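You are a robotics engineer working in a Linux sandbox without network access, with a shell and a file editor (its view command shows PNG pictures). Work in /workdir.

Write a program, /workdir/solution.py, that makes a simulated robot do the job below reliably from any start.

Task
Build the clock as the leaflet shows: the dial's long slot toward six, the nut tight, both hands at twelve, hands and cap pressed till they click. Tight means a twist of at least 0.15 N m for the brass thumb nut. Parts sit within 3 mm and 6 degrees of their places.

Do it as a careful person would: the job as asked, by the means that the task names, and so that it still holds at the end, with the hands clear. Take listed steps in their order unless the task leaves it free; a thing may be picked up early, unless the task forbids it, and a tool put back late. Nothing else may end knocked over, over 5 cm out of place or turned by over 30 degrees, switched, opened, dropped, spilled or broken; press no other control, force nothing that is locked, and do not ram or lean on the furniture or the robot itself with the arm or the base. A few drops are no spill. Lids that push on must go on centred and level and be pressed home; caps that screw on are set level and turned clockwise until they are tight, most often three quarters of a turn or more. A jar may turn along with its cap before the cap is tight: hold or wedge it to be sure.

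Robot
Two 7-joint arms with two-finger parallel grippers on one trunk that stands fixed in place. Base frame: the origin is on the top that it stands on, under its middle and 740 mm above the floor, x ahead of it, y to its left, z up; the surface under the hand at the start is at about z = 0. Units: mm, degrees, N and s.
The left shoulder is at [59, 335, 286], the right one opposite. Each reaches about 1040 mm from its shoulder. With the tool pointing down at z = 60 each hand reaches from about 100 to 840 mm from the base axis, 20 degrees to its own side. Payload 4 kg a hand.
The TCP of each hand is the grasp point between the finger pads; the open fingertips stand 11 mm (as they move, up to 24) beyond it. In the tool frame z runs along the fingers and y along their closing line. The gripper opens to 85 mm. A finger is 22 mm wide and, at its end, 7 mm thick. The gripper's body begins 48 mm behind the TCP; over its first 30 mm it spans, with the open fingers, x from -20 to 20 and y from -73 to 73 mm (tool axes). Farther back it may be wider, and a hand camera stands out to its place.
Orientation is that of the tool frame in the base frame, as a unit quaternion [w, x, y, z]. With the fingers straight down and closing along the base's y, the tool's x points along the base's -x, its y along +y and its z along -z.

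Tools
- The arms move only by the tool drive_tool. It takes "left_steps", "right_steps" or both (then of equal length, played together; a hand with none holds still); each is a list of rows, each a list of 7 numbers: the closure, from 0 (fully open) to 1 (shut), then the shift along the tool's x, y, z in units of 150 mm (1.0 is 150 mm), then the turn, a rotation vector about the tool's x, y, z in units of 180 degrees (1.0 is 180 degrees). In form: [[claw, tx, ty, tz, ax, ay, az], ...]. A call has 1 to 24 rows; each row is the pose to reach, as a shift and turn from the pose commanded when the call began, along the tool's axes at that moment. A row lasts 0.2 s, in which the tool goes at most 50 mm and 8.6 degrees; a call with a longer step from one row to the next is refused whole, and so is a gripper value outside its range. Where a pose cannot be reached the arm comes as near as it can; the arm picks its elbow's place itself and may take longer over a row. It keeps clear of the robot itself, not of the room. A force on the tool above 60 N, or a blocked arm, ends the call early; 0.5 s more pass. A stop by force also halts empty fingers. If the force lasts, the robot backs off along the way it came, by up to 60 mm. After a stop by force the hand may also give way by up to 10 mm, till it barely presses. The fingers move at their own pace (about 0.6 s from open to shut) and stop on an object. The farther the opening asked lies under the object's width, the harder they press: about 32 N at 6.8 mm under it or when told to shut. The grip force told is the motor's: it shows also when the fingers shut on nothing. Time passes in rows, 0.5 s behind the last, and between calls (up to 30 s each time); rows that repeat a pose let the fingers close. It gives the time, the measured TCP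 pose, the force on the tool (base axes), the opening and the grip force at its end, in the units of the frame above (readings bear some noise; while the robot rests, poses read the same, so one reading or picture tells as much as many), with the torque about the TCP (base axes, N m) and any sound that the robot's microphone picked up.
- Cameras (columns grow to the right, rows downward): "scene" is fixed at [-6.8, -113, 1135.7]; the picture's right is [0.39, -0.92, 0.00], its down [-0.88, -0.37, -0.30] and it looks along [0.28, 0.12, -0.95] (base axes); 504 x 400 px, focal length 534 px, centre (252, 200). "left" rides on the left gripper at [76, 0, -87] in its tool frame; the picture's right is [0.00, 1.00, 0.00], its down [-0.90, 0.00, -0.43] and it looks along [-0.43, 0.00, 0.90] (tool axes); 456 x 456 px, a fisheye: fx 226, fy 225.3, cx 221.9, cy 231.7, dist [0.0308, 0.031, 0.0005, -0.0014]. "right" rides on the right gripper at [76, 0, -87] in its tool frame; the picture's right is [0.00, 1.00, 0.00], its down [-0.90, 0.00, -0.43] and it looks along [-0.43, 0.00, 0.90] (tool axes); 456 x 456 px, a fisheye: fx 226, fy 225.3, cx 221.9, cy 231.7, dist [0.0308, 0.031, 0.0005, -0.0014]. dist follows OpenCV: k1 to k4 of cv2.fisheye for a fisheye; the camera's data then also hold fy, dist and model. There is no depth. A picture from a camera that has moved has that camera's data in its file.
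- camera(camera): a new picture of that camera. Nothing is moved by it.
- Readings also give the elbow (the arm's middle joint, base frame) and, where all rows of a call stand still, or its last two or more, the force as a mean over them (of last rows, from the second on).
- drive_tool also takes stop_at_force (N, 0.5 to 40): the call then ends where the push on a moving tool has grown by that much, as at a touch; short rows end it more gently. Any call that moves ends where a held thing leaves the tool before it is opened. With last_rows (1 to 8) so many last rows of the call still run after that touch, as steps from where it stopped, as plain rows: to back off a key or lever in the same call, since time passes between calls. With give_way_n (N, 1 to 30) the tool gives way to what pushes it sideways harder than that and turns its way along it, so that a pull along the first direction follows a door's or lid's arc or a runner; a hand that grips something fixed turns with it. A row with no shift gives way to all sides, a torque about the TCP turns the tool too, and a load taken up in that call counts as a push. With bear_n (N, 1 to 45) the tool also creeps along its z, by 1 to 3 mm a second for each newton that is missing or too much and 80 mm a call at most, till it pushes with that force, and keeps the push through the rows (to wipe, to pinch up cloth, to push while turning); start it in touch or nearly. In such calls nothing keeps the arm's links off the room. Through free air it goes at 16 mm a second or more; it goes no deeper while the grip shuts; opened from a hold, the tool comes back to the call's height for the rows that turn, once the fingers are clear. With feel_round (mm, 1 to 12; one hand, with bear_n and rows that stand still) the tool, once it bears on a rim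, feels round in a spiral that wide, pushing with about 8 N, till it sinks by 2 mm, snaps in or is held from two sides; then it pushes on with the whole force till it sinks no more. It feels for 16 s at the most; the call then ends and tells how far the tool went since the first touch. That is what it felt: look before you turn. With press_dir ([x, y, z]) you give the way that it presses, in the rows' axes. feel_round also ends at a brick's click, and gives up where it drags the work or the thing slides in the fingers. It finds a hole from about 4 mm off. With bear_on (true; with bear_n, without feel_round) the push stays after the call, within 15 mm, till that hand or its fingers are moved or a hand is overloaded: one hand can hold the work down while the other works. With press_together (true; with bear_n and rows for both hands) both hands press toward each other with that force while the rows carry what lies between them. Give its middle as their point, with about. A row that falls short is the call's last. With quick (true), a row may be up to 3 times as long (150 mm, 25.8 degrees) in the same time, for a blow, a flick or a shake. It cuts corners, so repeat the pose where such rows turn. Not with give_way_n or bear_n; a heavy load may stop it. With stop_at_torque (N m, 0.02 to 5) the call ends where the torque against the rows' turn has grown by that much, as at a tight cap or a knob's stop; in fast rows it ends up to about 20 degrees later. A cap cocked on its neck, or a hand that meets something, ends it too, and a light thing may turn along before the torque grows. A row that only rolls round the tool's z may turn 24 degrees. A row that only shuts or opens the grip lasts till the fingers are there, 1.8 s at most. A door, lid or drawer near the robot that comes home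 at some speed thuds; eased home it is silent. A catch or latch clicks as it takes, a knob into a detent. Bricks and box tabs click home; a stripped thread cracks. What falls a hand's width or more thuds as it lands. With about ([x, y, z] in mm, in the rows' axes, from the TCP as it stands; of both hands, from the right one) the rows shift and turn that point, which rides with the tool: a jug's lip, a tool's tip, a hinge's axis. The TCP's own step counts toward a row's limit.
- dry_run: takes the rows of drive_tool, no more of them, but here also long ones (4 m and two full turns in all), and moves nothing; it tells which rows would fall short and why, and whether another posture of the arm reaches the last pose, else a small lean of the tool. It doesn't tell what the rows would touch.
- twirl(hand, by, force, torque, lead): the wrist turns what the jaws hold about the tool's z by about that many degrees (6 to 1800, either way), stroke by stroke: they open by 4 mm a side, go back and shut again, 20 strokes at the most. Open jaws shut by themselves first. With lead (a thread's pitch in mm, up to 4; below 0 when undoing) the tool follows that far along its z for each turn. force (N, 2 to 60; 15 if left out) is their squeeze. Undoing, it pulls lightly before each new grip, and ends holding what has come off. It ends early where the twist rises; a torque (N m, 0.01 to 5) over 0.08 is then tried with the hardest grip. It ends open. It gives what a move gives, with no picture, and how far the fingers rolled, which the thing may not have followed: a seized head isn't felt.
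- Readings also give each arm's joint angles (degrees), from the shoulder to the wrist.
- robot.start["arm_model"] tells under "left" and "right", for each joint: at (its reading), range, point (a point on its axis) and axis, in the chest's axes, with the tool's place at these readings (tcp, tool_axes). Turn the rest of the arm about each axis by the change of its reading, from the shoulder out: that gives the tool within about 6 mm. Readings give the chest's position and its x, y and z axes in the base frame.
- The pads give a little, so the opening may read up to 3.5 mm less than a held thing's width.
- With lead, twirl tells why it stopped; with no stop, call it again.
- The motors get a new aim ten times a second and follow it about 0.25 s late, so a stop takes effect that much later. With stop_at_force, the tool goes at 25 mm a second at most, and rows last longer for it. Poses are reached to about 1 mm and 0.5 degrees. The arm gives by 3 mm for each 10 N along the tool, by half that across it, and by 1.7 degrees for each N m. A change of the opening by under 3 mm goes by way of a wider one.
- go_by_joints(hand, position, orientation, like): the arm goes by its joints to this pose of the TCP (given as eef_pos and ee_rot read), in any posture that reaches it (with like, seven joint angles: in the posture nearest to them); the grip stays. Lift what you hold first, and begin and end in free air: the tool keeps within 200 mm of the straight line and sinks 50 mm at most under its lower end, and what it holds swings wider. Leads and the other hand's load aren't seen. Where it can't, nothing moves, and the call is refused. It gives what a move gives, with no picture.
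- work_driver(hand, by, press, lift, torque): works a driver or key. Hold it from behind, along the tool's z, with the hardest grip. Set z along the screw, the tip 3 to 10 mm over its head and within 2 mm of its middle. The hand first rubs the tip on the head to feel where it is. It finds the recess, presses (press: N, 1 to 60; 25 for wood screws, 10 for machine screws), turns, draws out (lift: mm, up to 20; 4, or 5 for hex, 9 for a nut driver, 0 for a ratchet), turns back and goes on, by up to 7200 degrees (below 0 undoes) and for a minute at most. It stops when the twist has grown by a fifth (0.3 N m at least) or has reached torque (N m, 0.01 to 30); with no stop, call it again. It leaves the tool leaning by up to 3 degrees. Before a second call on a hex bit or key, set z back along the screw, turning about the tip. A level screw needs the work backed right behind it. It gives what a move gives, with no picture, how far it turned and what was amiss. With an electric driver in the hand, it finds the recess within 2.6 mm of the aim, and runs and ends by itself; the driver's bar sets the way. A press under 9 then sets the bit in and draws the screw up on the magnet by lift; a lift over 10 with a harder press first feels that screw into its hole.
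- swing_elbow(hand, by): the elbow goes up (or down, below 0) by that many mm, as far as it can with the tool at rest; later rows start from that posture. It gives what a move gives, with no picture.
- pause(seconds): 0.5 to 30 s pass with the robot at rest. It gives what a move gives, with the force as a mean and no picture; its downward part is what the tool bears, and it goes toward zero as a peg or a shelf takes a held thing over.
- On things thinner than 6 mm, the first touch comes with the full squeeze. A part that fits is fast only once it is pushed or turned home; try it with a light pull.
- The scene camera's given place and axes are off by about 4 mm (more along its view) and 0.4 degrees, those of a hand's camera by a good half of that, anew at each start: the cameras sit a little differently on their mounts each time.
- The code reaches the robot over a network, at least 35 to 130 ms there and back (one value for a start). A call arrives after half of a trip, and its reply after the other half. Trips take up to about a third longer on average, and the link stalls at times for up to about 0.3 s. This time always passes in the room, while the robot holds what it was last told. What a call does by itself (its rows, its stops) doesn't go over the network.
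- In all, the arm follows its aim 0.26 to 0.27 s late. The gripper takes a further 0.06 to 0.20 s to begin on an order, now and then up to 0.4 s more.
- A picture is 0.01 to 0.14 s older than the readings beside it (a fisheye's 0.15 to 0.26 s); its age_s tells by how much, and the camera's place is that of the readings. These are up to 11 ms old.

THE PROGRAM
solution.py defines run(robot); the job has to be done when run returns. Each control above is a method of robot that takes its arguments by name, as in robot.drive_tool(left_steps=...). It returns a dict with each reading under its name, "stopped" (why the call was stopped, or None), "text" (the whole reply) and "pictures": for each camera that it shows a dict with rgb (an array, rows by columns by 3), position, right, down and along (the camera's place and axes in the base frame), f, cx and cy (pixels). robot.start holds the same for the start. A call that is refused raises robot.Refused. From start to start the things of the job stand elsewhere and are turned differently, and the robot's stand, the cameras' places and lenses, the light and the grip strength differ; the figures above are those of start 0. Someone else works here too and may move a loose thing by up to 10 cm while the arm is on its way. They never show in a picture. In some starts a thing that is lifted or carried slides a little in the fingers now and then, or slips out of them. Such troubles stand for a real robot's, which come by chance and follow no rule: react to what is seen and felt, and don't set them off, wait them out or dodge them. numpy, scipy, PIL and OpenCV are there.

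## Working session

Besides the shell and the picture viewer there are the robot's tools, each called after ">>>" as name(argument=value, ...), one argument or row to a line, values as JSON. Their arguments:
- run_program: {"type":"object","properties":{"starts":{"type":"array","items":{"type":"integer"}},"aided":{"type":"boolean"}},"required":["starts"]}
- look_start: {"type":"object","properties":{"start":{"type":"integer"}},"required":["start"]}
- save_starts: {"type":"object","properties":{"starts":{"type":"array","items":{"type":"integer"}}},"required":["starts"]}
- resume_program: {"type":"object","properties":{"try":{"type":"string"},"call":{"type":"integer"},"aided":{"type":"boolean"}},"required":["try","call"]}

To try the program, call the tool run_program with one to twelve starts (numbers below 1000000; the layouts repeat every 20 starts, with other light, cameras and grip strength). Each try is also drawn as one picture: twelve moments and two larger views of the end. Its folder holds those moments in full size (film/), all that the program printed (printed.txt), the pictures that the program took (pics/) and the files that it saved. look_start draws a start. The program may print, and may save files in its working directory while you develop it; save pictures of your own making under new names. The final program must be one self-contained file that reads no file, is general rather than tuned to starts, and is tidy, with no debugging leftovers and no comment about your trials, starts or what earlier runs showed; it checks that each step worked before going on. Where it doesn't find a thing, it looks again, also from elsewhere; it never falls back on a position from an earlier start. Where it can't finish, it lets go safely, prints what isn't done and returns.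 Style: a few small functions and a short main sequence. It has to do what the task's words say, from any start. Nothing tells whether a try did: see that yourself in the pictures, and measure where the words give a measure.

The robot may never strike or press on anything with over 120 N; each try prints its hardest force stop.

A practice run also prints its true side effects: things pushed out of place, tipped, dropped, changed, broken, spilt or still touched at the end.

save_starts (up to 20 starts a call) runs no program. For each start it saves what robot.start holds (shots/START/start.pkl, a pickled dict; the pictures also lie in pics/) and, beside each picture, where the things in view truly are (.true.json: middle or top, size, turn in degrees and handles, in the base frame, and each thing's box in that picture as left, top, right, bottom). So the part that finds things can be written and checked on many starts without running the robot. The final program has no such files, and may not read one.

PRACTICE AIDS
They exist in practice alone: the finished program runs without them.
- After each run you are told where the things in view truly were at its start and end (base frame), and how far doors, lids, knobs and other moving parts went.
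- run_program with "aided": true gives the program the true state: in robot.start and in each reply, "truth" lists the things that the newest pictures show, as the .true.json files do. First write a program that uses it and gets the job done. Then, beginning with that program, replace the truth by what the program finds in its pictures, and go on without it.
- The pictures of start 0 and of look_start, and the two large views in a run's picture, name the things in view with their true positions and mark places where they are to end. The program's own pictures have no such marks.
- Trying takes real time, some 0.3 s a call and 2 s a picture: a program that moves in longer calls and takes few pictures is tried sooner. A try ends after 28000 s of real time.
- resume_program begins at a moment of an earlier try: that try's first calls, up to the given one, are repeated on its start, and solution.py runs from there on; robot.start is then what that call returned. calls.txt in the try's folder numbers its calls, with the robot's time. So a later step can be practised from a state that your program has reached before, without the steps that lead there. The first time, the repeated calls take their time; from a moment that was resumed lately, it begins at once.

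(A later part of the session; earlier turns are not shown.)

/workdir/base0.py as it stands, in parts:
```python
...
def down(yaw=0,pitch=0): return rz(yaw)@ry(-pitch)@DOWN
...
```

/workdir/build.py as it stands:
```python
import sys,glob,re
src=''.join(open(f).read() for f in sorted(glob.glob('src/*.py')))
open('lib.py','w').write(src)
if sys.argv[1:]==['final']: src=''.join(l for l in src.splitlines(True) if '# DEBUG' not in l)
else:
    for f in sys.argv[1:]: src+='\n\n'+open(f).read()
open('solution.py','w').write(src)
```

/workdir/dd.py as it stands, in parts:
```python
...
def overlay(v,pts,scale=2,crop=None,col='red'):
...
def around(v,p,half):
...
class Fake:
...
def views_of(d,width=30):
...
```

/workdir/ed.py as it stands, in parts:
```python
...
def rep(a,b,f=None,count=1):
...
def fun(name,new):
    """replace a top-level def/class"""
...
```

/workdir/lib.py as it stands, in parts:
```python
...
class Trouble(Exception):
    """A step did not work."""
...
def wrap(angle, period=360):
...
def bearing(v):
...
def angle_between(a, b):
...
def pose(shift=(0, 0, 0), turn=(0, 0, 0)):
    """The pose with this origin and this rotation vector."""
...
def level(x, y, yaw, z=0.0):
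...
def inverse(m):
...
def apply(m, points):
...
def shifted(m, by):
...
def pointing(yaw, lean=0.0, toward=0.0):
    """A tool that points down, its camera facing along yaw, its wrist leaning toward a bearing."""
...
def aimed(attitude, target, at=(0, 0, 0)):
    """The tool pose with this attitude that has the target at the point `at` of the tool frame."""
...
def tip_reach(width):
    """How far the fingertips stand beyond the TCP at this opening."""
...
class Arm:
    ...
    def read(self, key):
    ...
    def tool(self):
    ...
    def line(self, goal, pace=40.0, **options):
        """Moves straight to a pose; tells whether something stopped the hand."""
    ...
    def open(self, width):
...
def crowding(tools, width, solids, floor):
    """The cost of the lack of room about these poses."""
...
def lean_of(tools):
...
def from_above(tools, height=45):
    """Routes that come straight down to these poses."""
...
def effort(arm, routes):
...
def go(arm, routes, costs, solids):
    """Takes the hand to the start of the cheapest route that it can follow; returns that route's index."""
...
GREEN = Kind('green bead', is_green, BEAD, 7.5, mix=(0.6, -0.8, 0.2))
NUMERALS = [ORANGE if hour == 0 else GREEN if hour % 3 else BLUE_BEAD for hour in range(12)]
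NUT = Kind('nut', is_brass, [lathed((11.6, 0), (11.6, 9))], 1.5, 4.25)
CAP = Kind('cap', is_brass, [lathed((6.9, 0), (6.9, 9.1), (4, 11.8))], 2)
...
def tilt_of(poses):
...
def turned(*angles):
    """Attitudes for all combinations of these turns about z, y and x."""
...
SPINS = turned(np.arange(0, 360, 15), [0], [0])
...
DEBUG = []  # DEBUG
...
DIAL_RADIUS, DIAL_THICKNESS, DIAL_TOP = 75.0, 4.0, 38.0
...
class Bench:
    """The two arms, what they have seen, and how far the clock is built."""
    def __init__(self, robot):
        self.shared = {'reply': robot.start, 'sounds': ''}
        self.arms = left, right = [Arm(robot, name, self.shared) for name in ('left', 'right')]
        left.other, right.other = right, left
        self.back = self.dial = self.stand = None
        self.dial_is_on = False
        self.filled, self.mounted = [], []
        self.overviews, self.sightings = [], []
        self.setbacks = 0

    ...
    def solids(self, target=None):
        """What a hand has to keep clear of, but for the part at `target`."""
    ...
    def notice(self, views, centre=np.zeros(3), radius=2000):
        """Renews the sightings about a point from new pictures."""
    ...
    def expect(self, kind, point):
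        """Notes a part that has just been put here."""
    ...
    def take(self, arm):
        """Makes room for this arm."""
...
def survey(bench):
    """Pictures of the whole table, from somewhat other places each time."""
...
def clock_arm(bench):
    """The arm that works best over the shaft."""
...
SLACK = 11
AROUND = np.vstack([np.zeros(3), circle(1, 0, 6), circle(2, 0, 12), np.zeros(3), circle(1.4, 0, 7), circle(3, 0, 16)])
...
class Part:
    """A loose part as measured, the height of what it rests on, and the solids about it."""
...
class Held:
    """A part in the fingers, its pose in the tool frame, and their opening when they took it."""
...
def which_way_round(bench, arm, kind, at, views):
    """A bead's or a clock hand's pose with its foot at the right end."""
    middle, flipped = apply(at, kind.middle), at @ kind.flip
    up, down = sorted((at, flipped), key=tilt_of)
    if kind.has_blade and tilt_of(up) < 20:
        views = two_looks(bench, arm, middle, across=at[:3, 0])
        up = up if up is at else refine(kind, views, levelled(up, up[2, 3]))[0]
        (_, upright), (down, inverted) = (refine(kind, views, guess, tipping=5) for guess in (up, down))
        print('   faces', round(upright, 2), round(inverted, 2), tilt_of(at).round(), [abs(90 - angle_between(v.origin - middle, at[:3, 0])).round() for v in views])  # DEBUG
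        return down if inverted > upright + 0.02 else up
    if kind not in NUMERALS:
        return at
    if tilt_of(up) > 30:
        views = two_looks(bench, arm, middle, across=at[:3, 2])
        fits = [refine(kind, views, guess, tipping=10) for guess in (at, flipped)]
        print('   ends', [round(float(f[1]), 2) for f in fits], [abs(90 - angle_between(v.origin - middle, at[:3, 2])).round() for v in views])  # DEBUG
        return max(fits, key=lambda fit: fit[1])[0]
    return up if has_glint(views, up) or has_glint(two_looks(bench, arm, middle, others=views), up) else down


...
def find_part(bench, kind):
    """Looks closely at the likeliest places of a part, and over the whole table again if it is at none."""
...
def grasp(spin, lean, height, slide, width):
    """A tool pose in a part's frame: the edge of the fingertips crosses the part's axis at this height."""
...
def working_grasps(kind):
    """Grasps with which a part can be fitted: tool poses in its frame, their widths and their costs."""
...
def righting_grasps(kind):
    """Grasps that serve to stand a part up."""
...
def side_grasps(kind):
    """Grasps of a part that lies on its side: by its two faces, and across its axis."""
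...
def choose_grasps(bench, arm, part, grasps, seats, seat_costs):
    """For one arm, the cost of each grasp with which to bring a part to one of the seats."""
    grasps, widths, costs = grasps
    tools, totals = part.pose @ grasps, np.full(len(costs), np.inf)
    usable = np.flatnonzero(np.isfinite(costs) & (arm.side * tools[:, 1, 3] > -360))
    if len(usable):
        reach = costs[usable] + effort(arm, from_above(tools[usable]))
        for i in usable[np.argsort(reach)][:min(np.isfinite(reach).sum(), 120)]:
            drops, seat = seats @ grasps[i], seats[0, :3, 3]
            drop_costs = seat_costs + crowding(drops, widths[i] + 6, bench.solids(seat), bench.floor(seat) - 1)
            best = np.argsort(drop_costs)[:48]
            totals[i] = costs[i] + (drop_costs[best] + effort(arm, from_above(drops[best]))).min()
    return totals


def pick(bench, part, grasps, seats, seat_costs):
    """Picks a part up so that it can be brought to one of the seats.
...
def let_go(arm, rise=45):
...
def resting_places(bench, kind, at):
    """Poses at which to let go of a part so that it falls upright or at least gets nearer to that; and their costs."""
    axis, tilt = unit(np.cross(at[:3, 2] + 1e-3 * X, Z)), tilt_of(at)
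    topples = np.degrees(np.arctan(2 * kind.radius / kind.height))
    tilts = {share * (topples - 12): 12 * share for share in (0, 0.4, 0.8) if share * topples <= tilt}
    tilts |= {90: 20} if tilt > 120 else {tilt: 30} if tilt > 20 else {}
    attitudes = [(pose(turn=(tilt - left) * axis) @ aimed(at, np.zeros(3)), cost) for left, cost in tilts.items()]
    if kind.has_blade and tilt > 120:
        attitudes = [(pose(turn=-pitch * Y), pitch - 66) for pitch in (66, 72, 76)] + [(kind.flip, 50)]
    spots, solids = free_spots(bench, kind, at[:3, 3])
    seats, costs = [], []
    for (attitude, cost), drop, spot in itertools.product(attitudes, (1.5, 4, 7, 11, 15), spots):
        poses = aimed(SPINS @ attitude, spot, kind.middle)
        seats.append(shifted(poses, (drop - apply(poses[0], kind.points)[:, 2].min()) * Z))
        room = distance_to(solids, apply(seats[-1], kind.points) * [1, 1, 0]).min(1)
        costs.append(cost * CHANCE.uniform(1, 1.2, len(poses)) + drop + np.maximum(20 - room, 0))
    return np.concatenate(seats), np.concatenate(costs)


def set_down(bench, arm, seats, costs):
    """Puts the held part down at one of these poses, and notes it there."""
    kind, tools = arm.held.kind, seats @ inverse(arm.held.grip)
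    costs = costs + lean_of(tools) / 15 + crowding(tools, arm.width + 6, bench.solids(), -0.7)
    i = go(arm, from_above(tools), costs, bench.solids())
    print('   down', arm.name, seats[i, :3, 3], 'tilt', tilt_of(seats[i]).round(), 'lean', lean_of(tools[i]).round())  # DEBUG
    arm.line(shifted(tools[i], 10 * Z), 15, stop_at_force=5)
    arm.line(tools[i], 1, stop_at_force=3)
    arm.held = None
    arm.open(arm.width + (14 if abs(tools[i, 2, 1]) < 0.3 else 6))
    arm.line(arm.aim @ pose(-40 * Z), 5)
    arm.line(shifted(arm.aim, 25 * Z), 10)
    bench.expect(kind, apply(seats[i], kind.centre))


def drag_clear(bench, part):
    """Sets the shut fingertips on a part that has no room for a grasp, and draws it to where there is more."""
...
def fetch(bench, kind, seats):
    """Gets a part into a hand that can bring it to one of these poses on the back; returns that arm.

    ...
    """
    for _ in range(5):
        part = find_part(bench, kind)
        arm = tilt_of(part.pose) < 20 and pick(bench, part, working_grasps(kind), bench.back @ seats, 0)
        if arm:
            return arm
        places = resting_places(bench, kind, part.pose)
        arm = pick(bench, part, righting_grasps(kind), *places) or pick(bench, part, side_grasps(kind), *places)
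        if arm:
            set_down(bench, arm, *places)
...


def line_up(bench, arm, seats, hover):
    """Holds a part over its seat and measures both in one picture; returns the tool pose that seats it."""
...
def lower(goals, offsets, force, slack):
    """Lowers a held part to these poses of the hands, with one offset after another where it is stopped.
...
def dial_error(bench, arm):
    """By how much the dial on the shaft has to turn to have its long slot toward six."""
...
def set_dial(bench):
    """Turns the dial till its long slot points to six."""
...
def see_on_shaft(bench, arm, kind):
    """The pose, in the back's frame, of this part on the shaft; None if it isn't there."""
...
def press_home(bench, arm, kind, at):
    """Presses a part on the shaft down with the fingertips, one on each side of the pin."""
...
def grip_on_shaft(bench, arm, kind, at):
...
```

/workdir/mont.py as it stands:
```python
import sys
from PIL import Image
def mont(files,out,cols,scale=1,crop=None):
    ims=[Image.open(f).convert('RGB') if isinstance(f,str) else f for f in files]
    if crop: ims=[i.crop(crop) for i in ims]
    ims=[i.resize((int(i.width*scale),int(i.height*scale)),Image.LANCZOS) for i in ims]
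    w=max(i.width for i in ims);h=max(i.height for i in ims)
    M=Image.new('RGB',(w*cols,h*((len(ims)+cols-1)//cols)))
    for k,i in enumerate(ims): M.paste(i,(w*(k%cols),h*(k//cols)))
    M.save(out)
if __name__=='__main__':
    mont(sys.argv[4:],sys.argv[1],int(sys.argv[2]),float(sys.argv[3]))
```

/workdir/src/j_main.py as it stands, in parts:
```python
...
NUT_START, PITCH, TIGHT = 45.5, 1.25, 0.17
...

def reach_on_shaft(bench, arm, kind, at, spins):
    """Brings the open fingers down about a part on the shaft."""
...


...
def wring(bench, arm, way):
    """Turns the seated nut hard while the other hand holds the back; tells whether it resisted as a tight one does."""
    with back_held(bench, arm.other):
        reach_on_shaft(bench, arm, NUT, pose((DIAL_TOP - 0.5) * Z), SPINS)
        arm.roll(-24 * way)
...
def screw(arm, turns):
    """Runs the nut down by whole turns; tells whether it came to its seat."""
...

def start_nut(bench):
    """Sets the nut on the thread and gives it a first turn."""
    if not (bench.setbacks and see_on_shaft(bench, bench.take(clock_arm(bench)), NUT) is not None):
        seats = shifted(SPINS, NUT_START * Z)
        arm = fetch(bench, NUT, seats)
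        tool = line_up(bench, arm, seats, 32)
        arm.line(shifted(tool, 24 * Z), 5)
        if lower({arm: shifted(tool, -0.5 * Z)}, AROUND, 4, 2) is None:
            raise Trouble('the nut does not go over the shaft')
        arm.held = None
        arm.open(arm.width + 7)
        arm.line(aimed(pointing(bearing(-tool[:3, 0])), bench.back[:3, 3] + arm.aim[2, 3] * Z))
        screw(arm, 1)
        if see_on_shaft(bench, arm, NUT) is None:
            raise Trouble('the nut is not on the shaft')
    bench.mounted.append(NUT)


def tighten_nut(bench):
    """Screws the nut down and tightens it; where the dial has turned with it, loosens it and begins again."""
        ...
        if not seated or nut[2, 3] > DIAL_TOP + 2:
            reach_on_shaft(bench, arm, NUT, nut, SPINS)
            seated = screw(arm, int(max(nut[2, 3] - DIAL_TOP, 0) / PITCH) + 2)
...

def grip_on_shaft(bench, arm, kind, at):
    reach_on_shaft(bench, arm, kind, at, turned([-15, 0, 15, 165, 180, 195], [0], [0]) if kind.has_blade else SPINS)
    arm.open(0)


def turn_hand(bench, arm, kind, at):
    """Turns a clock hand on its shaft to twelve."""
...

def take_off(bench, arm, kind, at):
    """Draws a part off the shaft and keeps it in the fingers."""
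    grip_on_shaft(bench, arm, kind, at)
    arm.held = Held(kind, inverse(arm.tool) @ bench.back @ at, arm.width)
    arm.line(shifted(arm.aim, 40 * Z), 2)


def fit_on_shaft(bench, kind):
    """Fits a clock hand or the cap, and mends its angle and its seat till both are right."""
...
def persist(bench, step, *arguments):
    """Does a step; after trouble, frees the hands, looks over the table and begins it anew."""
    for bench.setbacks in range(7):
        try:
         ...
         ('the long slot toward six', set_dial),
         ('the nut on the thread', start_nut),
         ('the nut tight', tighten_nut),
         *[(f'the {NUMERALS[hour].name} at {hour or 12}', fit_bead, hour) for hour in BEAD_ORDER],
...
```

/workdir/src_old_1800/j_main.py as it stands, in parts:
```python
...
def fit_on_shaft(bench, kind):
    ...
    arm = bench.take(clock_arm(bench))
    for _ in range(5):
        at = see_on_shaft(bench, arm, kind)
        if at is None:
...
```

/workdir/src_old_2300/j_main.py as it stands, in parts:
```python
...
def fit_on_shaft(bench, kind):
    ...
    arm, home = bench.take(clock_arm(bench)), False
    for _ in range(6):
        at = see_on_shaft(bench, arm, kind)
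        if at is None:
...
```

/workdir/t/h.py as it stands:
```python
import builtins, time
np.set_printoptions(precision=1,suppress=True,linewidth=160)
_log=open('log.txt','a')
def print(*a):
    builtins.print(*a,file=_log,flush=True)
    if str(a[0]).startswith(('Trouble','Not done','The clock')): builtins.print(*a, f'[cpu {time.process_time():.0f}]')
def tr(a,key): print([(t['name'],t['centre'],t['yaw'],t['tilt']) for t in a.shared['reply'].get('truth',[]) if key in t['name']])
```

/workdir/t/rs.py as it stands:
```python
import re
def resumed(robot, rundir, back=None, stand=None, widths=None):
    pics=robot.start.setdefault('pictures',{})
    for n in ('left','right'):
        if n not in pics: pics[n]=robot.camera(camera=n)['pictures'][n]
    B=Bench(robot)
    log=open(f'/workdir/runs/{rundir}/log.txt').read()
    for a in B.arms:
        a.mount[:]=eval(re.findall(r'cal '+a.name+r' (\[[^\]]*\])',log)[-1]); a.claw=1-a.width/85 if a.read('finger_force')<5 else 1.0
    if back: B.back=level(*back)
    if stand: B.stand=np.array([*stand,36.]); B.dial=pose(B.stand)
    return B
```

View /workdir/runs/057_start126/film.png

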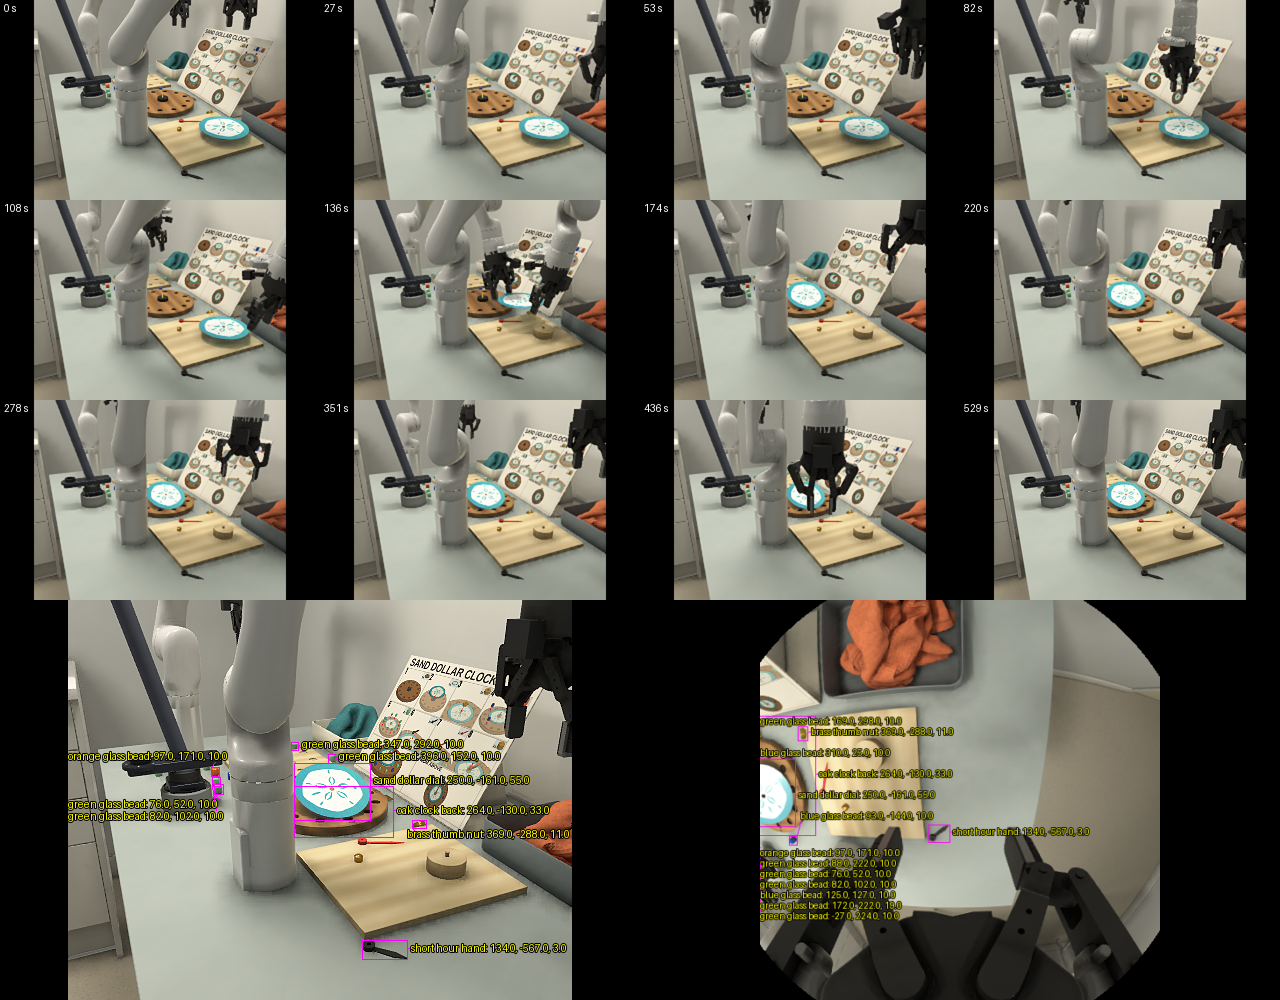

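```bash
cd /workdir; cat > /tmp/n.py <<'EOF'
import sys; sys.path.insert(0,'.')
from dd import *
V={v.n:v for v in views_of('data/057_start128')}
ims=[]
for n,p in ((152,(306.6,-352.3,17)),(156,(306.6,-352.3,17)),(175,(368.5,-20.9,5)),(178,(368.5,-20.9,5)),(224,(271.6,-29.8,26)),(226,(271.6,-29.8,26)),(229,(271.6,-29.8,26)),(231,(271.6,-29.8,26)),(254,(249,-144,43)),(256,(249,-144,43)),(258,(249,-144,43)),(260,(249,-144,43))):
    v=V[n]; im=overlay(v,[],5,around(v,p,32)); ImageDraw.Draw(im).text((3,3),str(n),fill='red'); ims.append(im)
mont(ims,'v/a.png',4)
EOF
python3 /tmp/n.py; sed -n '95,135p' runs/057_start126/calls.txt | tr '\n' '|'
```

```text
95 177.3 s camera|96 179.2 s go_by_joints|97 182.3 s go_by_joints|98 184.0 s drive_tool|99 186.7 s go_by_joints|100 186.8 s camera|101 189.3 s go_by_joints|102 189.4 s camera|103 192.2 s go_by_joints|104 192.2 s camera|105 197.1 s go_by_joints|106 197.2 s camera|107 204.2 s drive_tool|108 204.2 s camera|109 208.0 s go_by_joints|110 208.0 s camera|111 212.3 s drive_tool|112 213.3 s drive_tool|113 214.3 s drive_tool|114 215.0 s drive_tool|115 218.1 s go_by_joints|116 220.0 s go_by_joints|117 221.0 s drive_tool|118 224.1 s go_by_joints|119 224.1 s camera|120 227.3 s go_by_joints|121 227.3 s camera|122 231.3 s go_by_joints|123 231.4 s camera|124 233.6 s drive_tool|125 233.6 s camera|126 235.7 s go_by_joints|127 238.6 s go_by_joints|128 240.3 s drive_tool|129 245.2 s go_by_joints|130 245.2 s camera|131 248.0 s drive_tool|132 248.1 s camera|133 251.6 s go_by_joints|134 251.6 s camera|135 256.4 s go_by_joints|
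```

View /workdir/v/a.png

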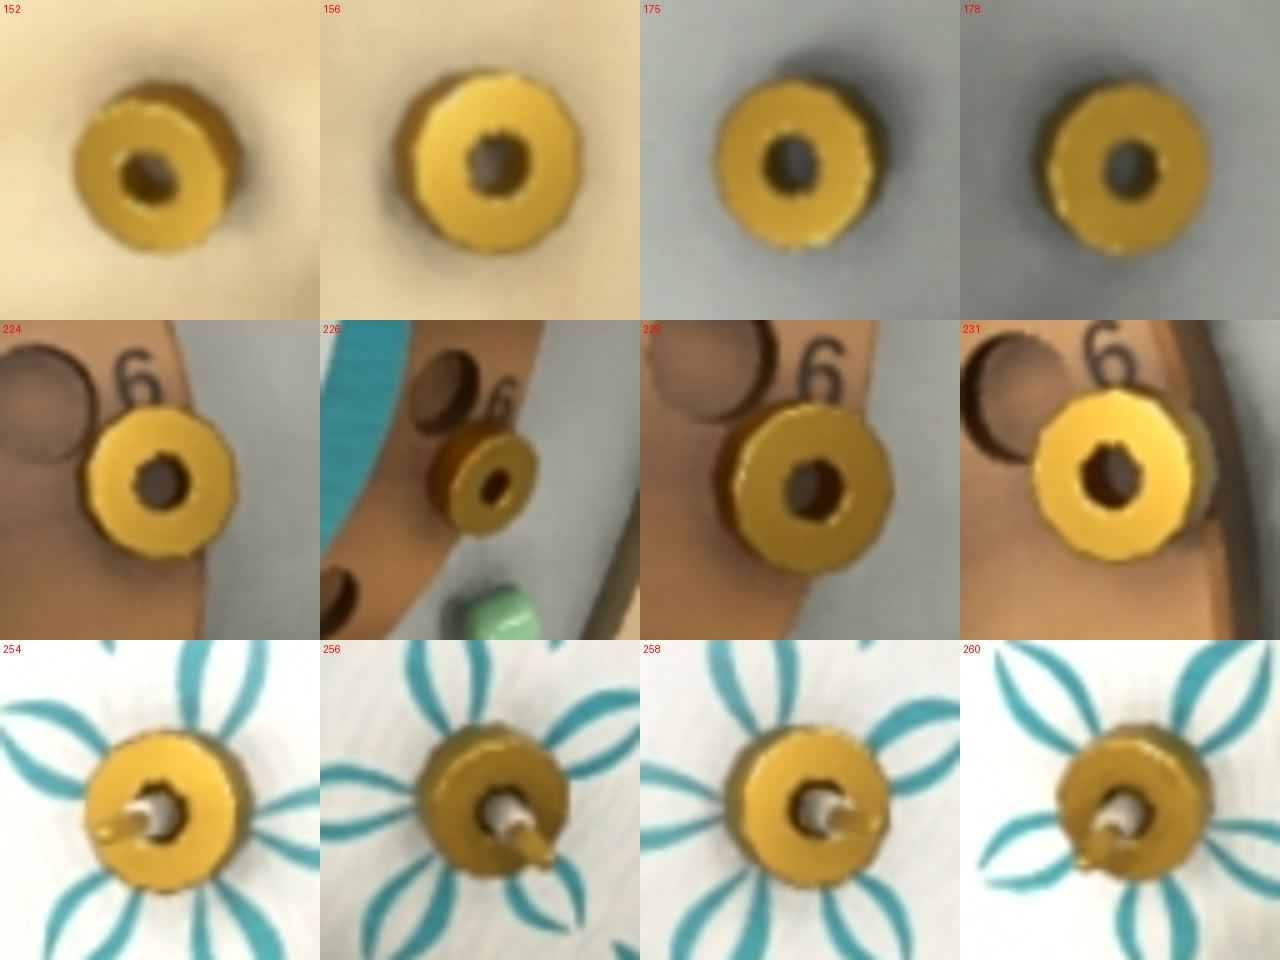

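```bash
cd /workdir; cat > t/e58.py <<'EOF'
def run(robot):
    B=resumed(robot,'057_start128',(249.6,-142.9,-3.3),(313,-445)); B.dial_is_on=True
    arm=B.arms[0]
    def T(tag):
        r=robot.camera(camera='left'); print(tag,[t for t in r.get('truth',[]) if 'nut' in t['name']])
    T('start')
    nut=see_on_shaft(B,arm,NUT); T('seen')
    grip_on_shaft(B,arm,NUT,nut); print(arm.width)
    for k in range(6):
        arm.line(shifted(arm.aim,1.5*Z)); print(arm.tool[2,3],arm.read('contact_force'))
    T('pulled')
    arm.line(shifted(arm.aim,-2*Z),1,stop_at_force=3); print(arm.tool[2,3],arm.read('contact_force'))
    arm.line(shifted(arm.aim,-7*Z),1,stop_at_force=3); print(arm.tool[2,3],arm.read('contact_force'))
    T('lowered')
EOF
python3 build.py t/h.py t/rs.py t/e58.py
```

```text
(no output)
```

>>> resume_program(
  try="057_start128",
  call=218,
  aided=true,
)

```text
start 128: the program ran to its end; ended at 454 s after 22 calls; force stops 0; side effects: clock nut is still touched; picture: runs/058_start128/film.png
truly, at the start (base frame, mm): oak clock back middle [261.0, -144.0, 33.0], turned -93.0 degrees; orange glass bead middle [239.0, 284.0, 9.0], turned 172.0 degrees; green glass bead middle [289.0, 283.0, 10.0], turned -111.0 degrees; green glass bead middle [270.0, 20.0, 9.0], turned -166.0 degrees; blue glass bead middle [406.0, 249.0, 9.0], turned 72.0 degrees; green glass bead middle [129.0, 226.0, 10.0], turned -9.0 degrees; blue glass bead middle [202.0, 21.0, 9.0], turned 170.0 degrees; green glass bead middle [275.0, 331.0, 10.0], turned 162.0 degrees; green glass bead middle [79.0, 72.0, 10.0], turned 172.0 degrees; blue glass bead middle [178.0, 337.0, 10.0], turned 9.0 degrees; green glass bead middle [155.0, 289.0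, 10.0], turned 178.0 degrees; green glass bead middle [106.0, 17.0, 10.0], turned 3.0 degrees; sand dollar dial middle [313.0, -445.0, 38.0], turned -90.0 degrees; brass thumb nut middle [307.0, -353.0, 17.0], turned -4.0 degrees; short hour hand middle [196.0, -580.0, 3.0], turned -61.0 degrees; long minute hand middle [187.0, -388.0, 15.0], turned -172.0 degrees
truly, at the end (base frame, mm): oak clock back middle [262.0, -144.0, 33.0], turned -93.0 degrees; orange glass bead middle [239.0, 284.0, 9.0], turned 172.0 degrees; green glass bead middle [320.0, 8.0, 9.0], turned -161.0 degrees; blue glass bead middle [406.0, 249.0, 9.0], turned 72.0 degrees; blue glass bead middle [202.0, 21.0, 9.0], turned 170.0 degrees; green glass bead middle [275.0, 331.0, 10.0], turned 162.0 degrees; green glass bead middle [79.0, 72.0, 10.0], turned 172.0 degrees; blue glass bead middle [178.0, 337.0, 10.0], turned 9.0 degrees; green glass bead middle [155.0, 289.0, 10.0], turned 178.0 degrees; green glass bead middle [106.0, 17.0, 10.0], turned 3.0 degrees; sand dollar dial middle [249.0, -144.0, 36.0], turned -92.0 degrees; brass thumb nut middle [250.0, -143.0, 46.0], turned -168.0 degrees; short hour hand middle [196.0, -580.0, 3.0], turned -61.0 degrees; long minute hand middle [188.0, -388.0, 15.0], turned -172.0 degrees; brass centre cap middle [144.0, -390.0, 18.0], turned -32.0 degrees; leaflet middle [526.0, -125.0, 133.0], turned -88.0 degrees
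```

```bash
cd /workdir; cut -c1-400 runs/058_start128/log.txt
```

```text
start [{'name': 'brass thumb nut', 'centre': [249.0, -143.0, 43.0], 'size': [24.0, 24.0, 9.0], 'yaw': -167.0, 'tilt': 180, 'foot_top_z': [38.0, 47.0]}, {'name': 'long minute hand', 'centre': [188.0, -388.0, 15.0], 'size': [16.0, 80.0, 6.0], 'yaw': -172.0, 'tilt': 0, 'foot_top_z': [12.0, 19.0]}]
   back [ 250.3 -142.6] -3.3 0.73
   on shaft nut [-0.2  0.2 37.3] -0.0 0.92 0.57
seen [{'name': 'brass thumb nut', 'centre': [249.0, -143.0, 43.0], 'size': [24.0, 24.0, 9.0], 'yaw': -167.0, 'tilt': 180, 'foot_top_z': [38.0, 47.0]}, {'name': 'long minute hand', 'centre': [188.0, -388.0, 15.0], 'size': [16.0, 80.0, 6.0], 'yaw': -172.0, 'tilt': 0, 'foot_top_z': [12.0, 19.0]}]
23.3
64.8 [-0.3 -0.1  0.1]
67.0 [-0.1 -0.5 -0.8]
67.5 [-0.2  0.4  0.1]
69.7 [-1.7  1.  -1.3]
71.0 [-0.5  0.8 -1.1]
73.0 [-0.8  0.4  2.3]
pulled [{'name': 'brass thumb nut', 'centre': [251.0, -143.0, 52.0], 'size': [24.0, 24.0, 9.0], 'yaw': -168.0, 'tilt': 180, 'foot_top_z': [47.0, 56.0]}, {'name': 'long minute hand', 'centre': [188.0, -388.0, 15.0], 'size': [16.0, 80.0, 6.0], 'yaw': -172.0, 'tilt': 0, 'foot_top_z': [12.0, 19.0]}]
     ~ drive_tool None stopped in row 2 (left hand): the force on the tool changed by as much
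73.0 [ 0.1 -0.2  1.4]
67.2 [-1.1  0.1 -0.3]
lowered [{'name': 'brass thumb nut', 'centre': [250.0, -143.0, 46.0], 'size': [24.0, 24.0, 9.0], 'yaw': -168.0, 'tilt': 180, 'foot_top_z': [41.0, 50.0]}, {'name': 'long minute hand', 'centre': [188.0, -388.0, 15.0], 'size': [16.0, 80.0, 6.0], 'yaw': -172.0, 'tilt': 0, 'foot_top_z': [12.0, 19.0]}]
```

```bash
cd /workdir; cat t/q1.py; grep -h -B1 "done the nut on the thread" runs/0{45,48,53,57}_*/log.txt | grep "on shaft" | sed -E 's/.*\[ *(-?[0-9.]+) +(-?[0-9.]+) +([0-9.]+) *\].*/\3/' | sort -n | tr '\n' ' '; echo; grep -h -E "saw .*np.float64\(1[2-8][0-9]" runs/0[345]*/log.txt | cut -c1-120 | head; grep -h -c "down .*tilt 90" runs/0[345]*/log.txt | paste -sd+ | bc
```

```text
import sys; sys.path.insert(0,'.')
from dd import *
import lib,time; lib.print=lambda *a:None
def case(d,lay,t,kind,point,back,stand,filled=()):
    calls={int(l.split()[0]):(float(l.split()[1]),l.split()[3]) for l in open(d+'/calls.txt') if l[0].isdigit()}
    C=[n for n in sorted(calls) if calls[n][1]=='camera']; V=[v for v in views_of(d,30) if v.n>0]
    point=np.array(point,float)
    vs=[v for v,n in zip(V,C) if calls[n][0]>t and norm(v.origin-point)<230 and v.shows(v.project(point))][:2]
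    B=Bench(Fake(lay)); B.back=level(*back); B.stand=np.array([*stand,36.]); B.dial=pose(B.stand); B.dial_is_on=True; B.filled=list(filled); B.overviews=V[:8]
    at,floor=settled(B,kind,vs,measure(kind,vs,point)); middle=apply(at,kind.middle)
    wood=[cell for half,step,inner in ((48,4,kind.radius+2),(108,12,52)) for cell in boards(vs,middle,half,step) if norm(cell[:2]-middle[:2])>inner]
    return B,Part(kind,at,floor,B.solids(middle)+wood),vs
def report(B,part,gr,seats,sc,name):
    t=time.time(); grasps,widths,costs=map(np.array,zip(*gr)); tools=part.pose@grasps; costs=costs+lean_of(tools)/15+10*np.abs(tools[:,2,1])
    room=np.zeros(len(costs))
    for w in set(widths): costs[widths==w]+=crowding(tools[widths==w],w+SLACK,part.solids,part.floor)
    out=[]
    for a in B.arms:
        e=effort(a,from_above(tools)); tot=choose_grasps(B,a,part,(grasps,widths,costs),seats,sc)+e; i=tot.argmin()
        out.append((a.name,int(np.isfinite(e).sum()),int(np.isfinite(e+costs).sum()),int(np.isfinite(tot).sum()),round(float(tot[i]),1),int(lean_of(tools[i])),int(bearing(-tools[i,:3,0])),round(float(clearance(tools[i][None],widths[i]+SLACK,part.solids,part.floor)[0]),1)))
    print(name,len(costs),'clear',np.isfinite(costs).sum(),out,round(time.time()-t,1))
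if __name__=='__main__':
  for args in (('data/053_start135',15,1394,MINUTE,(190,-441,10),(352,-230.5,0),(413,-545),range(12)),('data/053_start106',6,700,NUT,(383,-288,10),(251.7,-130,0),(313,-445))):
    B,part,vs=case(*args); k=part.kind; print(k.name,part.pose[:3,3].round(1),bearing(part.pose[:3,0]).round(),'gap to wood',distance_to([s for s in part.solids if s[-1]==12],apply(part.pose,k.middle)[None]).round(1))
    report(B,part,working_grasps(k),B.back@shifted(SPINS[:1 if k.has_blade else None],HOME[k]*Z),0,'work')
    report(B,part,righting_grasps(k),*resting_places(B,k,part.pose),'right')
39.5 42.5 43.6 43.8 43.9 43.9 44. 44. 44.1 44.1 44.1 44.1 44.2 44.2 44.3 44.4 44.4 44.4 44.5 44.6 44.6 44.7 44.7 44.7 45.1 45.1 45.1 45.2 45.3 45.3 45.6 45.8 45.9 
   saw minute hand right [193. -49.  10.] (array([188.2, -22.9,   6.9]), np.float64(175.0)) [(0.0, 0.69, 0.81), (5.0, 0.
   saw minute hand left [208. -75.  13.] (array([190.6, -56.6,   7.8]), np.float64(176.0)) [(0.0, 0.57, 0.74), (41.0, 0.
   saw minute hand right [108. -19.  10.] (array([117.8, -46.3,   8.3]), np.float64(176.0)) [(0.0, 0.71, 0.79), (2.0, 0.bash: bc: command not found
```

```bash
cd /workdir; cat > t/q2.py <<'EOF'
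import sys; sys.path.insert(0,'.'); sys.path.insert(0,'t')
from dd import *
import lib,time; lib.print=lambda *a:None
def best(B,part,gr,seats,sc):
    grasps,widths,costs=map(np.array,zip(*gr)); tools=part.pose@grasps; costs=costs+lean_of(tools)/15+10*np.abs(tools[:,2,1])
    for w in set(widths): costs[widths==w]+=crowding(tools[widths==w],w+SLACK,part.solids,part.floor)
    out=[]
    for a in B.arms:
        tot=choose_grasps(B,a,part,(grasps,widths,costs),seats,sc)+effort(a,from_above(tools)); i=tot.argmin()
        if not np.isfinite(tot[i]): out.append(None); continue
        drops=seats@grasps[i]; c=sc+lean_of(drops)/15+crowding(drops,widths[i]+6,B.solids(),-0.7)+effort(a,from_above(drops)); j=c.argmin()
        out.append(f'{a.name} cost {tot[i]:.0f} w {widths[i]:.0f} lean {lean_of(tools[i]):.0f} -> tilt {tilt_of(seats[j]):.0f} lean {lean_of(drops[j]):.0f} drop {apply(seats[j],part.kind.points)[:,2].min():.1f}')
    return int(np.isfinite(costs).sum()),out
V=[v for v in views_of('data/057_start128',30) if v.n>0]
B=Bench(Fake(8)); B.back=level(249,-144,-3); B.stand=np.array([313,-445,36.]); B.dial=pose(B.stand); B.dial_is_on=True; B.overviews=V[:8]
for k in (NUT,CAP,GREEN):
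  for tilt in (180,90):
    for spot in ((370,-20,0),):
      for yaw in ((0,) if tilt==180 else (0,90,200)):
        at=aimed(turned([yaw],[tilt],[0])[0],np.array(spot,float),k.middle); at=shifted(at,-apply(at,k.points)[:,2].min()*Z)
        part=Part(k,at,0.,B.solids(at[:3,3])); places=resting_places(B,k,at)
        print(k.name,tilt,yaw,'right',best(B,part,righting_grasps(k),*places),'side',best(B,part,side_grasps(k),*places))
EOF
python3 t/q2.py
```

```text
nut 180 0 right (0, [None, None]) side (0, [None, None])
nut 90 0 right (0, [None, None]) side (19, ['left cost 14 w 23 lean 0 -> tilt 45 lean 45 drop 1.5', 'right cost 12 w 23 lean 0 -> tilt 45 lean 45 drop 1.5'])
nut 90 90 right (6, ['left cost 26 w 23 lean 38 -> tilt 45 lean 15 drop 1.5', 'right cost 22 w 23 lean 38 -> tilt 23 lean 33 drop 4.0']) side (27, ['left cost 14 w 9 lean 0 -> tilt 45 lean 45 drop 1.5', 'right cost 12 w 9 lean 0 -> tilt 45 lean 45 drop 1.5'])
nut 90 200 right (81, ['left cost 11 w 23 lean 35 -> tilt 23 lean 32 drop 1.5', 'right cost 14 w 23 lean 35 -> tilt 23 lean 32 drop 1.5']) side (20, ['left cost 9 w 23 lean 20 -> tilt 0 lean 70 drop 1.5', 'right cost 9 w 23 lean 20 -> tilt 23 lean 47 drop 1.5'])
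cap 180 0 right (0, [None, None]) side (0, [None, None])
cap 90 0 right (0, [None, None]) side (5, ['left cost 30 w 14 lean 20 -> tilt 30 lean 80 drop 15.0', 'right cost 32 w 14 lean 0 -> tilt 90 lean 0 drop 1.5'])
cap 90 90 right (0, [None, None]) side (10, ['left cost 29 w 12 lean 0 -> tilt 90 lean 0 drop 1.5', 'right cost 26 w 12 lean 0 -> tilt 30 lean 60 drop 15.0'])
cap 90 200 right (21, ['left cost 11 w 14 lean 35 -> tilt 15 lean 40 drop 1.5', 'right cost 14 w 14 lean 35 -> tilt 15 lean 40 drop 1.5']) side (5, ['left cost 18 w 14 lean 0 -> tilt 15 lean 75 drop 7.0', 'right cost 17 w 14 lean 0 -> tilt 30 lean 60 drop 1.5'])
green bead 180 0 right (0, [None, None]) side (2, [None, None])
green bead 90 0 right (0, [None, None]) side (13, ['left cost 33 w 18 lean 0 -> tilt 90 lean 0 drop 1.5', 'right cost 33 w 18 lean 0 -> tilt 90 lean 0 drop 1.5'])
green bead 90 90 right (0, [None, None]) side (20, ['left cost 22 w 18 lean 15 -> tilt 25 lean 66 drop 1.5', 'right cost 21 w 18 lean 15 -> tilt 25 lean 66 drop 1.5'])
green bead 90 200 right (44, ['left cost 10 w 18 lean 35 -> tilt 12 lean 43 drop 1.5', 'right cost 13 w 18 lean 35 -> tilt 12 lean 43 drop 1.5']) side (13, ['left cost 7 w 18 lean 20 -> tilt 0 lean 70 drop 4.0', 'right cost 8 w 18 lean 20 -> tilt 12 lean 58 drop 1.5'])
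```

```bash
cd /workdir; cat > /tmp/e.py <<'EOF'
exec(open('ed.py').read())
fun('righting_grasps','''def righting_grasps(kind, tilt):
    """Grasps that serve to stand up a part that lies at this tilt."""
    width, leans = 2 * kind.radius, (0, 15, -15, 25, -25, 35, -35, 45, -45, 55, -55)
    upper_end = kind.flip if tilt > 120 and not kind.has_blade else np.eye(4)
    for spin, lean, share, slide in itertools.product(range(0, 360, 15), leans, (0.2, 0.35, 0.5), (-6, -3, 0, 3, 6)):
        if not kind.has_blade or abs(wrap(spin, 180)) < 20:
            yield upper_end @ grasp(spin, lean, share * kind.height, slide, width), width, 6 * share + abs(slide) / 4
    if kind.has_blade:
        yield from side_grasps(kind)
        for way, lean in itertools.product((1, -1), (0, 40, 45, 55, 60)):
            corner = (-11 * way * (lean > 0), 0, tip_reach(width))
            yield kind.flip @ aimed(pointing(90 - 90 * way, lean), Z - 3 * X, corner), width, 0
''')
rep("""        arm = tilt_of(part.pose) < 20 and pick(bench, part, working_grasps(kind), bench.back @ seats, 0)
""","""        tilt = tilt_of(part.pose)
        arm = tilt < 20 and pick(bench, part, working_grasps(kind), bench.back @ seats, 0)
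""")
rep("righting_grasps(kind), *places)","righting_grasps(kind, tilt), *places)")
rep("""    for _ in range(5):
        part = find_part(bench, kind)""","""    for _ in range(6):
        part = find_part(bench, kind)""")
rep("""    bench.expect(kind, apply(seats[i], kind.centre))
""","""    bench.expect(kind, apply(seats[i], kind.centre))
    if kind is NUT:
        bench.nut_axis = seats[i, :3, 2]
""")
rep("""        self.dial_is_on = False
""","""        self.dial_is_on = False
        self.nut_axis = Z
""")
rep('''    """A bead's or a clock hand's pose with its foot at the right end."""''',
'''    """A part's pose with its foot at the right end.  The nut's faces look alike: it lies as it was last put down."""''')
rep("""    if kind not in NUMERALS:
        return at
""","""    if kind is NUT:
        return min(at, flipped, key=lambda way: angle_between(way[:3, 2], bench.nut_axis + Z / 3))
    if kind not in NUMERALS:
        return at
""")
fun('start_nut','''def start_nut(bench):
    """Sets the nut on the thread and gives it a first turn."""
    seats = shifted(SPINS, NUT_START * Z)
    arm = fetch(bench, NUT, seats)
    tool = line_up(bench, arm, seats, 32)
    arm.line(shifted(tool, 24 * Z), 5)
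    if lower({arm: shifted(tool, -0.5 * Z)}, AROUND, 4, 2) is None:
        raise Trouble('the nut does not go over the shaft')
    arm.held = None
    arm.open(arm.width + 7)
    arm.line(aimed(pointing(bearing(-tool[:3, 0])), bench.back[:3, 3] + arm.aim[2, 3] * Z))
    screw(arm, 1)


def check_thread(bench, arm, nut):
    """Pulls lightly at a nut that spins freely.  One that comes off was upside down, and stays in the fingers."""
    if take_off(bench, arm, NUT, nut @ NUT.flip, 4):
        raise Trouble('the nut is upside down and does not take the thread')
''')
fun('tighten_nut','''def fit_nut(bench):
    """Screws the nut on and tightens it; where the dial has turned with it, loosens it and begins again."""
    if not bench.setbacks or see_on_shaft(bench, bench.take(clock_arm(bench)), NUT) is None:
        start_nut(bench)
    arm = bench.take(clock_arm(bench))
    seated = tight = False
    for _ in range(10):
        nut = see_on_shaft(bench, arm, NUT)
        if nut is None:
            raise Trouble('the nut is not on the shaft')
        height = max(nut[2, 3] - DIAL_TOP, 0)
        if not seated or height > 2.5:
            reach_on_shaft(bench, arm, NUT, nut, SPINS)
            seated = screw(arm, int(height / PITCH) + 2)
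            if not seated and height < 2.5 and take_off(bench, arm, NUT, nut, 4):
                arm.held.grip = arm.held.grip @ NUT.flip
                raise Trouble('the nut is upside down and does not take the thread')
        elif abs(dial_error(bench, arm)) > 4:
            wring(bench, arm, -1)
            set_dial(bench)
            seated = tight = False
        elif tight:
            return bench.mounted.append(NUT)
        else:
            tight = wring(bench, arm, 1)
    raise Trouble('the nut does not come tight')
''')
rep('''def check_thread(bench, arm, nut):
    """Pulls lightly at a nut that spins freely.  One that comes off was upside down, and stays in the fingers."""
    if take_off(bench, arm, NUT, nut @ NUT.flip, 4):
        raise Trouble('the nut is upside down and does not take the thread')


''','')
rep('''def grip_on_shaft(bench, arm, kind, at):
    reach_on_shaft(bench, arm, kind, at, turned([-15, 0, 15, 165, 180, 195], [0], [0]) if kind.has_blade else SPINS)
    arm.open(0)


''','')
rep('''def take_off(bench, arm, kind, at):
    """Draws a part off the shaft and keeps it in the fingers."""
    grip_on_shaft(bench, arm, kind, at)
    arm.held = Held(kind, inverse(arm.tool) @ bench.back @ at, arm.width)
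    arm.line(shifted(arm.aim, 40 * Z), 2)


''','')
fun('reach_on_shaft','''def reach_on_shaft(bench, arm, kind, at):
    """Brings the open fingers down about a part on the shaft."""
    arm.open(2 * kind.radius + SLACK)
    spins = turned([-15, 0, 15, 165, 180, 195], [0], [0]) if kind.has_blade else SPINS
    tools = bench.back @ pose(at[2, 3] * Z) @ spins @ grasp(bearing(at[:3, 0]), 0, kind.tips + 1, 0, 2 * kind.radius)
    arm.line(tools[go(arm, from_above(tools), 0, bench.solids())], 2, stop_at_force=4)


def take_off(bench, arm, kind, at):
    """Pulls lightly at a part on the shaft; tells whether it came off, and then keeps it in the fingers."""
    reach_on_shaft(bench, arm, kind, at)
    arm.open(0)
    arm.held, top = Held(kind, inverse(arm.tool) @ bench.back @ at, arm.width), shifted(arm.aim, 40 * Z)
    for _ in range(12):
        arm.line(shifted(arm.aim, Z))
        print('   pull', arm.tool[2, 3].round(1), arm.read('contact_force'))  # DEBUG
        if arm.read('contact_force')[2] < -4:
            arm.line(shifted(top, -40 * Z))
            let_go(arm)
            return False
    arm.line(top, 3)
    return True
''')
rep("reach_on_shaft(bench, arm, NUT, pose((DIAL_TOP - 0.5) * Z), SPINS)","reach_on_shaft(bench, arm, NUT, pose((DIAL_TOP - 0.5) * Z))")
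rep("reach_on_shaft(bench, arm, NUT, nut, SPINS)","reach_on_shaft(bench, arm, NUT, nut)")
rep("take_off(bench, arm, NUT, nut, 4)","take_off(bench, arm, NUT, nut)")
rep("""    grip_on_shaft(bench, arm, kind, at)
    arm.line(arm.aim @ pose(turn=bearing""","""    reach_on_shaft(bench, arm, kind, at)
    arm.open(0)
    arm.line(arm.aim @ pose(turn=bearing""")
rep("""         ('the nut on the thread', start_nut),
         ('the nut tight', tighten_nut),""","""         ('the nut tight', fit_nut),""")
rep("for bench.setbacks in range(7):","for bench.setbacks in range(8):")
EOF
python3 -c "exec(open('/tmp/e.py').read())"; python3 build.py t/h.py; sed -i 's/righting_grasps(k)/righting_grasps(k,tilt)/; s/for tilt in (180,90)/for tilt in (180,)/' t/q2.py; python3 t/q2.py; grep -n "def fit_on_shaft" -A26 src/j_main.py
cat > t/e59.py <<'EOF'
def run(robot):
    B=resumed(robot,'057_start128',(249.6,-142.9,-3.3),(313,-445)); B.dial_is_on=True
    survey(B); B.notice(B.overviews)
    global start_nut
    real=start_nut
    start_nut=lambda b: real(b) if b.setbacks else None
    print('result',persist(B,fit_nut),B.shared['reply']['time'])
EOF
python3 build.py t/h.py t/rs.py t/e59.py
```

```text
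nut 180 0 right (351, [None, None]) side (0, [None, None])
cap 180 0 right (417, [None, None]) side (0, [None, None])
green bead 180 0 right (665, [None, None]) side (2, [None, None])
240:def fit_on_shaft(bench, kind):
241-    """Fits a clock hand or the cap, and mends its angle and its seat till both are right."""
242-    if not bench.setbacks:
243-        bench.shared['sounds'] = ''
244-    if not bench.setbacks or see_on_shaft(bench, bench.take(clock_arm(bench)), kind) is None:
245-        thread_on(bench, kind)
246-    arm, presses = bench.take(clock_arm(bench)), 0
247-    for _ in range(7):
248-        at = see_on_shaft(bench, arm, kind)
249-        if at is None:
250-            raise Trouble(f'the {kind.name} is not on the shaft')
251-        if abs(bearing(at[:3, 0])) > 3:
252-            turn_hand(bench, arm, kind, at)
253-        elif bench.clicked:
254-            return bench.mounted.append(kind)
255-        elif presses < 2:
256-            press_home(bench, arm, kind, at)
257-            presses += 1
258-        else:
259-            take_off(bench, arm, kind, at)
260-            break
261-    raise Trouble(f'the {kind.name} does not click home at twelve')
262-
263-
264-# ---------------------------------------------------------------- the whole job
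265-
266-def free_hands(bench):
```

```bash
cd /workdir; cat > /tmp/e.py <<'EOF'
exec(open('ed.py').read())
rep("""        reach = costs[usable] + effort(arm, from_above(tools[usable]))
""","""        too_flat = np.maximum(grasps[usable, :3, 2] @ seats[:, 2, :3].T + 0.57, 0)
        reach = costs[usable] + effort(arm, from_above(tools[usable])) + (seat_costs + 40 * too_flat).min(1)
""")
rep("""    tilts |= {90: 20} if tilt > 120 else {tilt: 30} if tilt > 20 else {}
""","""    tilts |= {90: 20, tilt: 50} if tilt > 120 else {tilt: 30} if tilt > 20 else {}
""")
rep("""        elif bench.clicked:
            return bench.mounted.append(kind)
        elif presses < 2:
            press_home(bench, arm, kind, at)
            presses += 1
        else:
            take_off(bench, arm, kind, at)
            break
""","""        elif not bench.clicked and presses < 2:
            press_home(bench, arm, kind, at)
            presses += 1
        elif bench.clicked or not take_off(bench, arm, kind, at):
            return bench.mounted.append(kind)
        else:
            break
""")
EOF
python3 -c "exec(open('/tmp/e.py').read())"; python3 build.py t/h.py t/rs.py t/e59.py; sed -i 's/for tilt in (180,)/for tilt in (180,90)/; s/,.side.,best(B,part,side_grasps(k),\*places))/)/' t/q2.py; time python3 t/q2.py
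```

```text
nut 180 0 right (351, ['left cost 53 w 23 lean 0 -> tilt 180 lean 0 drop 1.5', 'right cost 53 w 23 lean 0 -> tilt 180 lean 0 drop 1.5'])
nut 90 0 right (0, [None, None])
nut 90 90 right (6, ['left cost 26 w 23 lean 38 -> tilt 45 lean 15 drop 1.5', 'right cost 22 w 23 lean 38 -> tilt 23 lean 33 drop 4.0'])
nut 90 200 right (81, ['left cost 11 w 23 lean 35 -> tilt 23 lean 32 drop 1.5', 'right cost 14 w 23 lean 35 -> tilt 23 lean 32 drop 1.5'])
cap 180 0 right (417, ['left cost 53 w 14 lean 0 -> tilt 180 lean 0 drop 1.5', 'right cost 53 w 14 lean 0 -> tilt 180 lean 0 drop 1.5'])
cap 90 0 right (0, [None, None])
cap 90 90 right (0, [None, None])
cap 90 200 right (21, ['left cost 11 w 14 lean 35 -> tilt 15 lean 40 drop 1.5', 'right cost 14 w 14 lean 35 -> tilt 15 lean 40 drop 1.5'])
green bead 180 0 right (665, ['left cost 53 w 18 lean 0 -> tilt 180 lean 0 drop 1.5', 'right cost 53 w 18 lean 0 -> tilt 180 lean 0 drop 1.5'])
green bead 90 0 right (0, [None, None])
green bead 90 90 right (0, [None, None])
green bead 90 200 right (44, ['left cost 10 w 18 lean 35 -> tilt 12 lean 43 drop 1.5', 'right cost 13 w 18 lean 35 -> tilt 12 lean 43 drop 1.5'])
real	2m15.069s
user	2m2.609s
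sys	0m1.441s
```

```bash
cd /workdir; cat > t/q3.py <<'EOF'
exec(open('t/q2.py').read().split('for k in (NUT')[0])
k=NUT; tilt=180
at=aimed(turned([0],[tilt],[0])[0],np.array((370,-20,0.)),k.middle); at=shifted(at,-apply(at,k.points)[:,2].min()*Z)
part=Part(k,at,0.,B.solids(at[:3,3])); seats,sc=resting_places(B,k,at)
print(np.unique(tilt_of(seats).round()), np.unique(seats[:,:2,3].round(-1),axis=0)[:3])
m=np.abs(tilt_of(seats)-90)<1; seats,sc=seats[m],sc[m]; print(sc.min())
grasps,widths,costs=map(np.array,zip(*righting_grasps(k,tilt))); tools=at@grasps
cr=crowding(tools,widths[0]+SLACK,part.solids,0); ok=np.isfinite(cr)
print('leans clear',np.unique(lean_of(tools[ok]).round(),return_counts=True))
for i in np.flatnonzero(ok&(lean_of(tools)>30)):
    d=seats@grasps[i]
    if lean_of(d).min()<60:
        c=crowding(d,widths[i]+6,B.solids(),-1)
        print(i,lean_of(tools[i]).round(),lean_of(d[0]).round(),round(abs(d[0,2,1]),2),'crowd',cr[i].round(1),c.min().round(1),[ (effort(a,from_above(tools[i:i+1])).round(1),(effort(a,from_above(d))+c+sc).min().round(1)) for a in B.arms])
EOF
python3 t/q3.py | head -40 | sed -E 's/np.float64//g; s/array//g'
```

```text
[  0.  23.  45.  90. 180.] [[330.   0.]
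 [370.  20.]]
21.66304930923446
leans clear (([ 0., 15., 25., 35., 45., 55.]), ([ 69, 142,  84,  39,  13,   4]))
```

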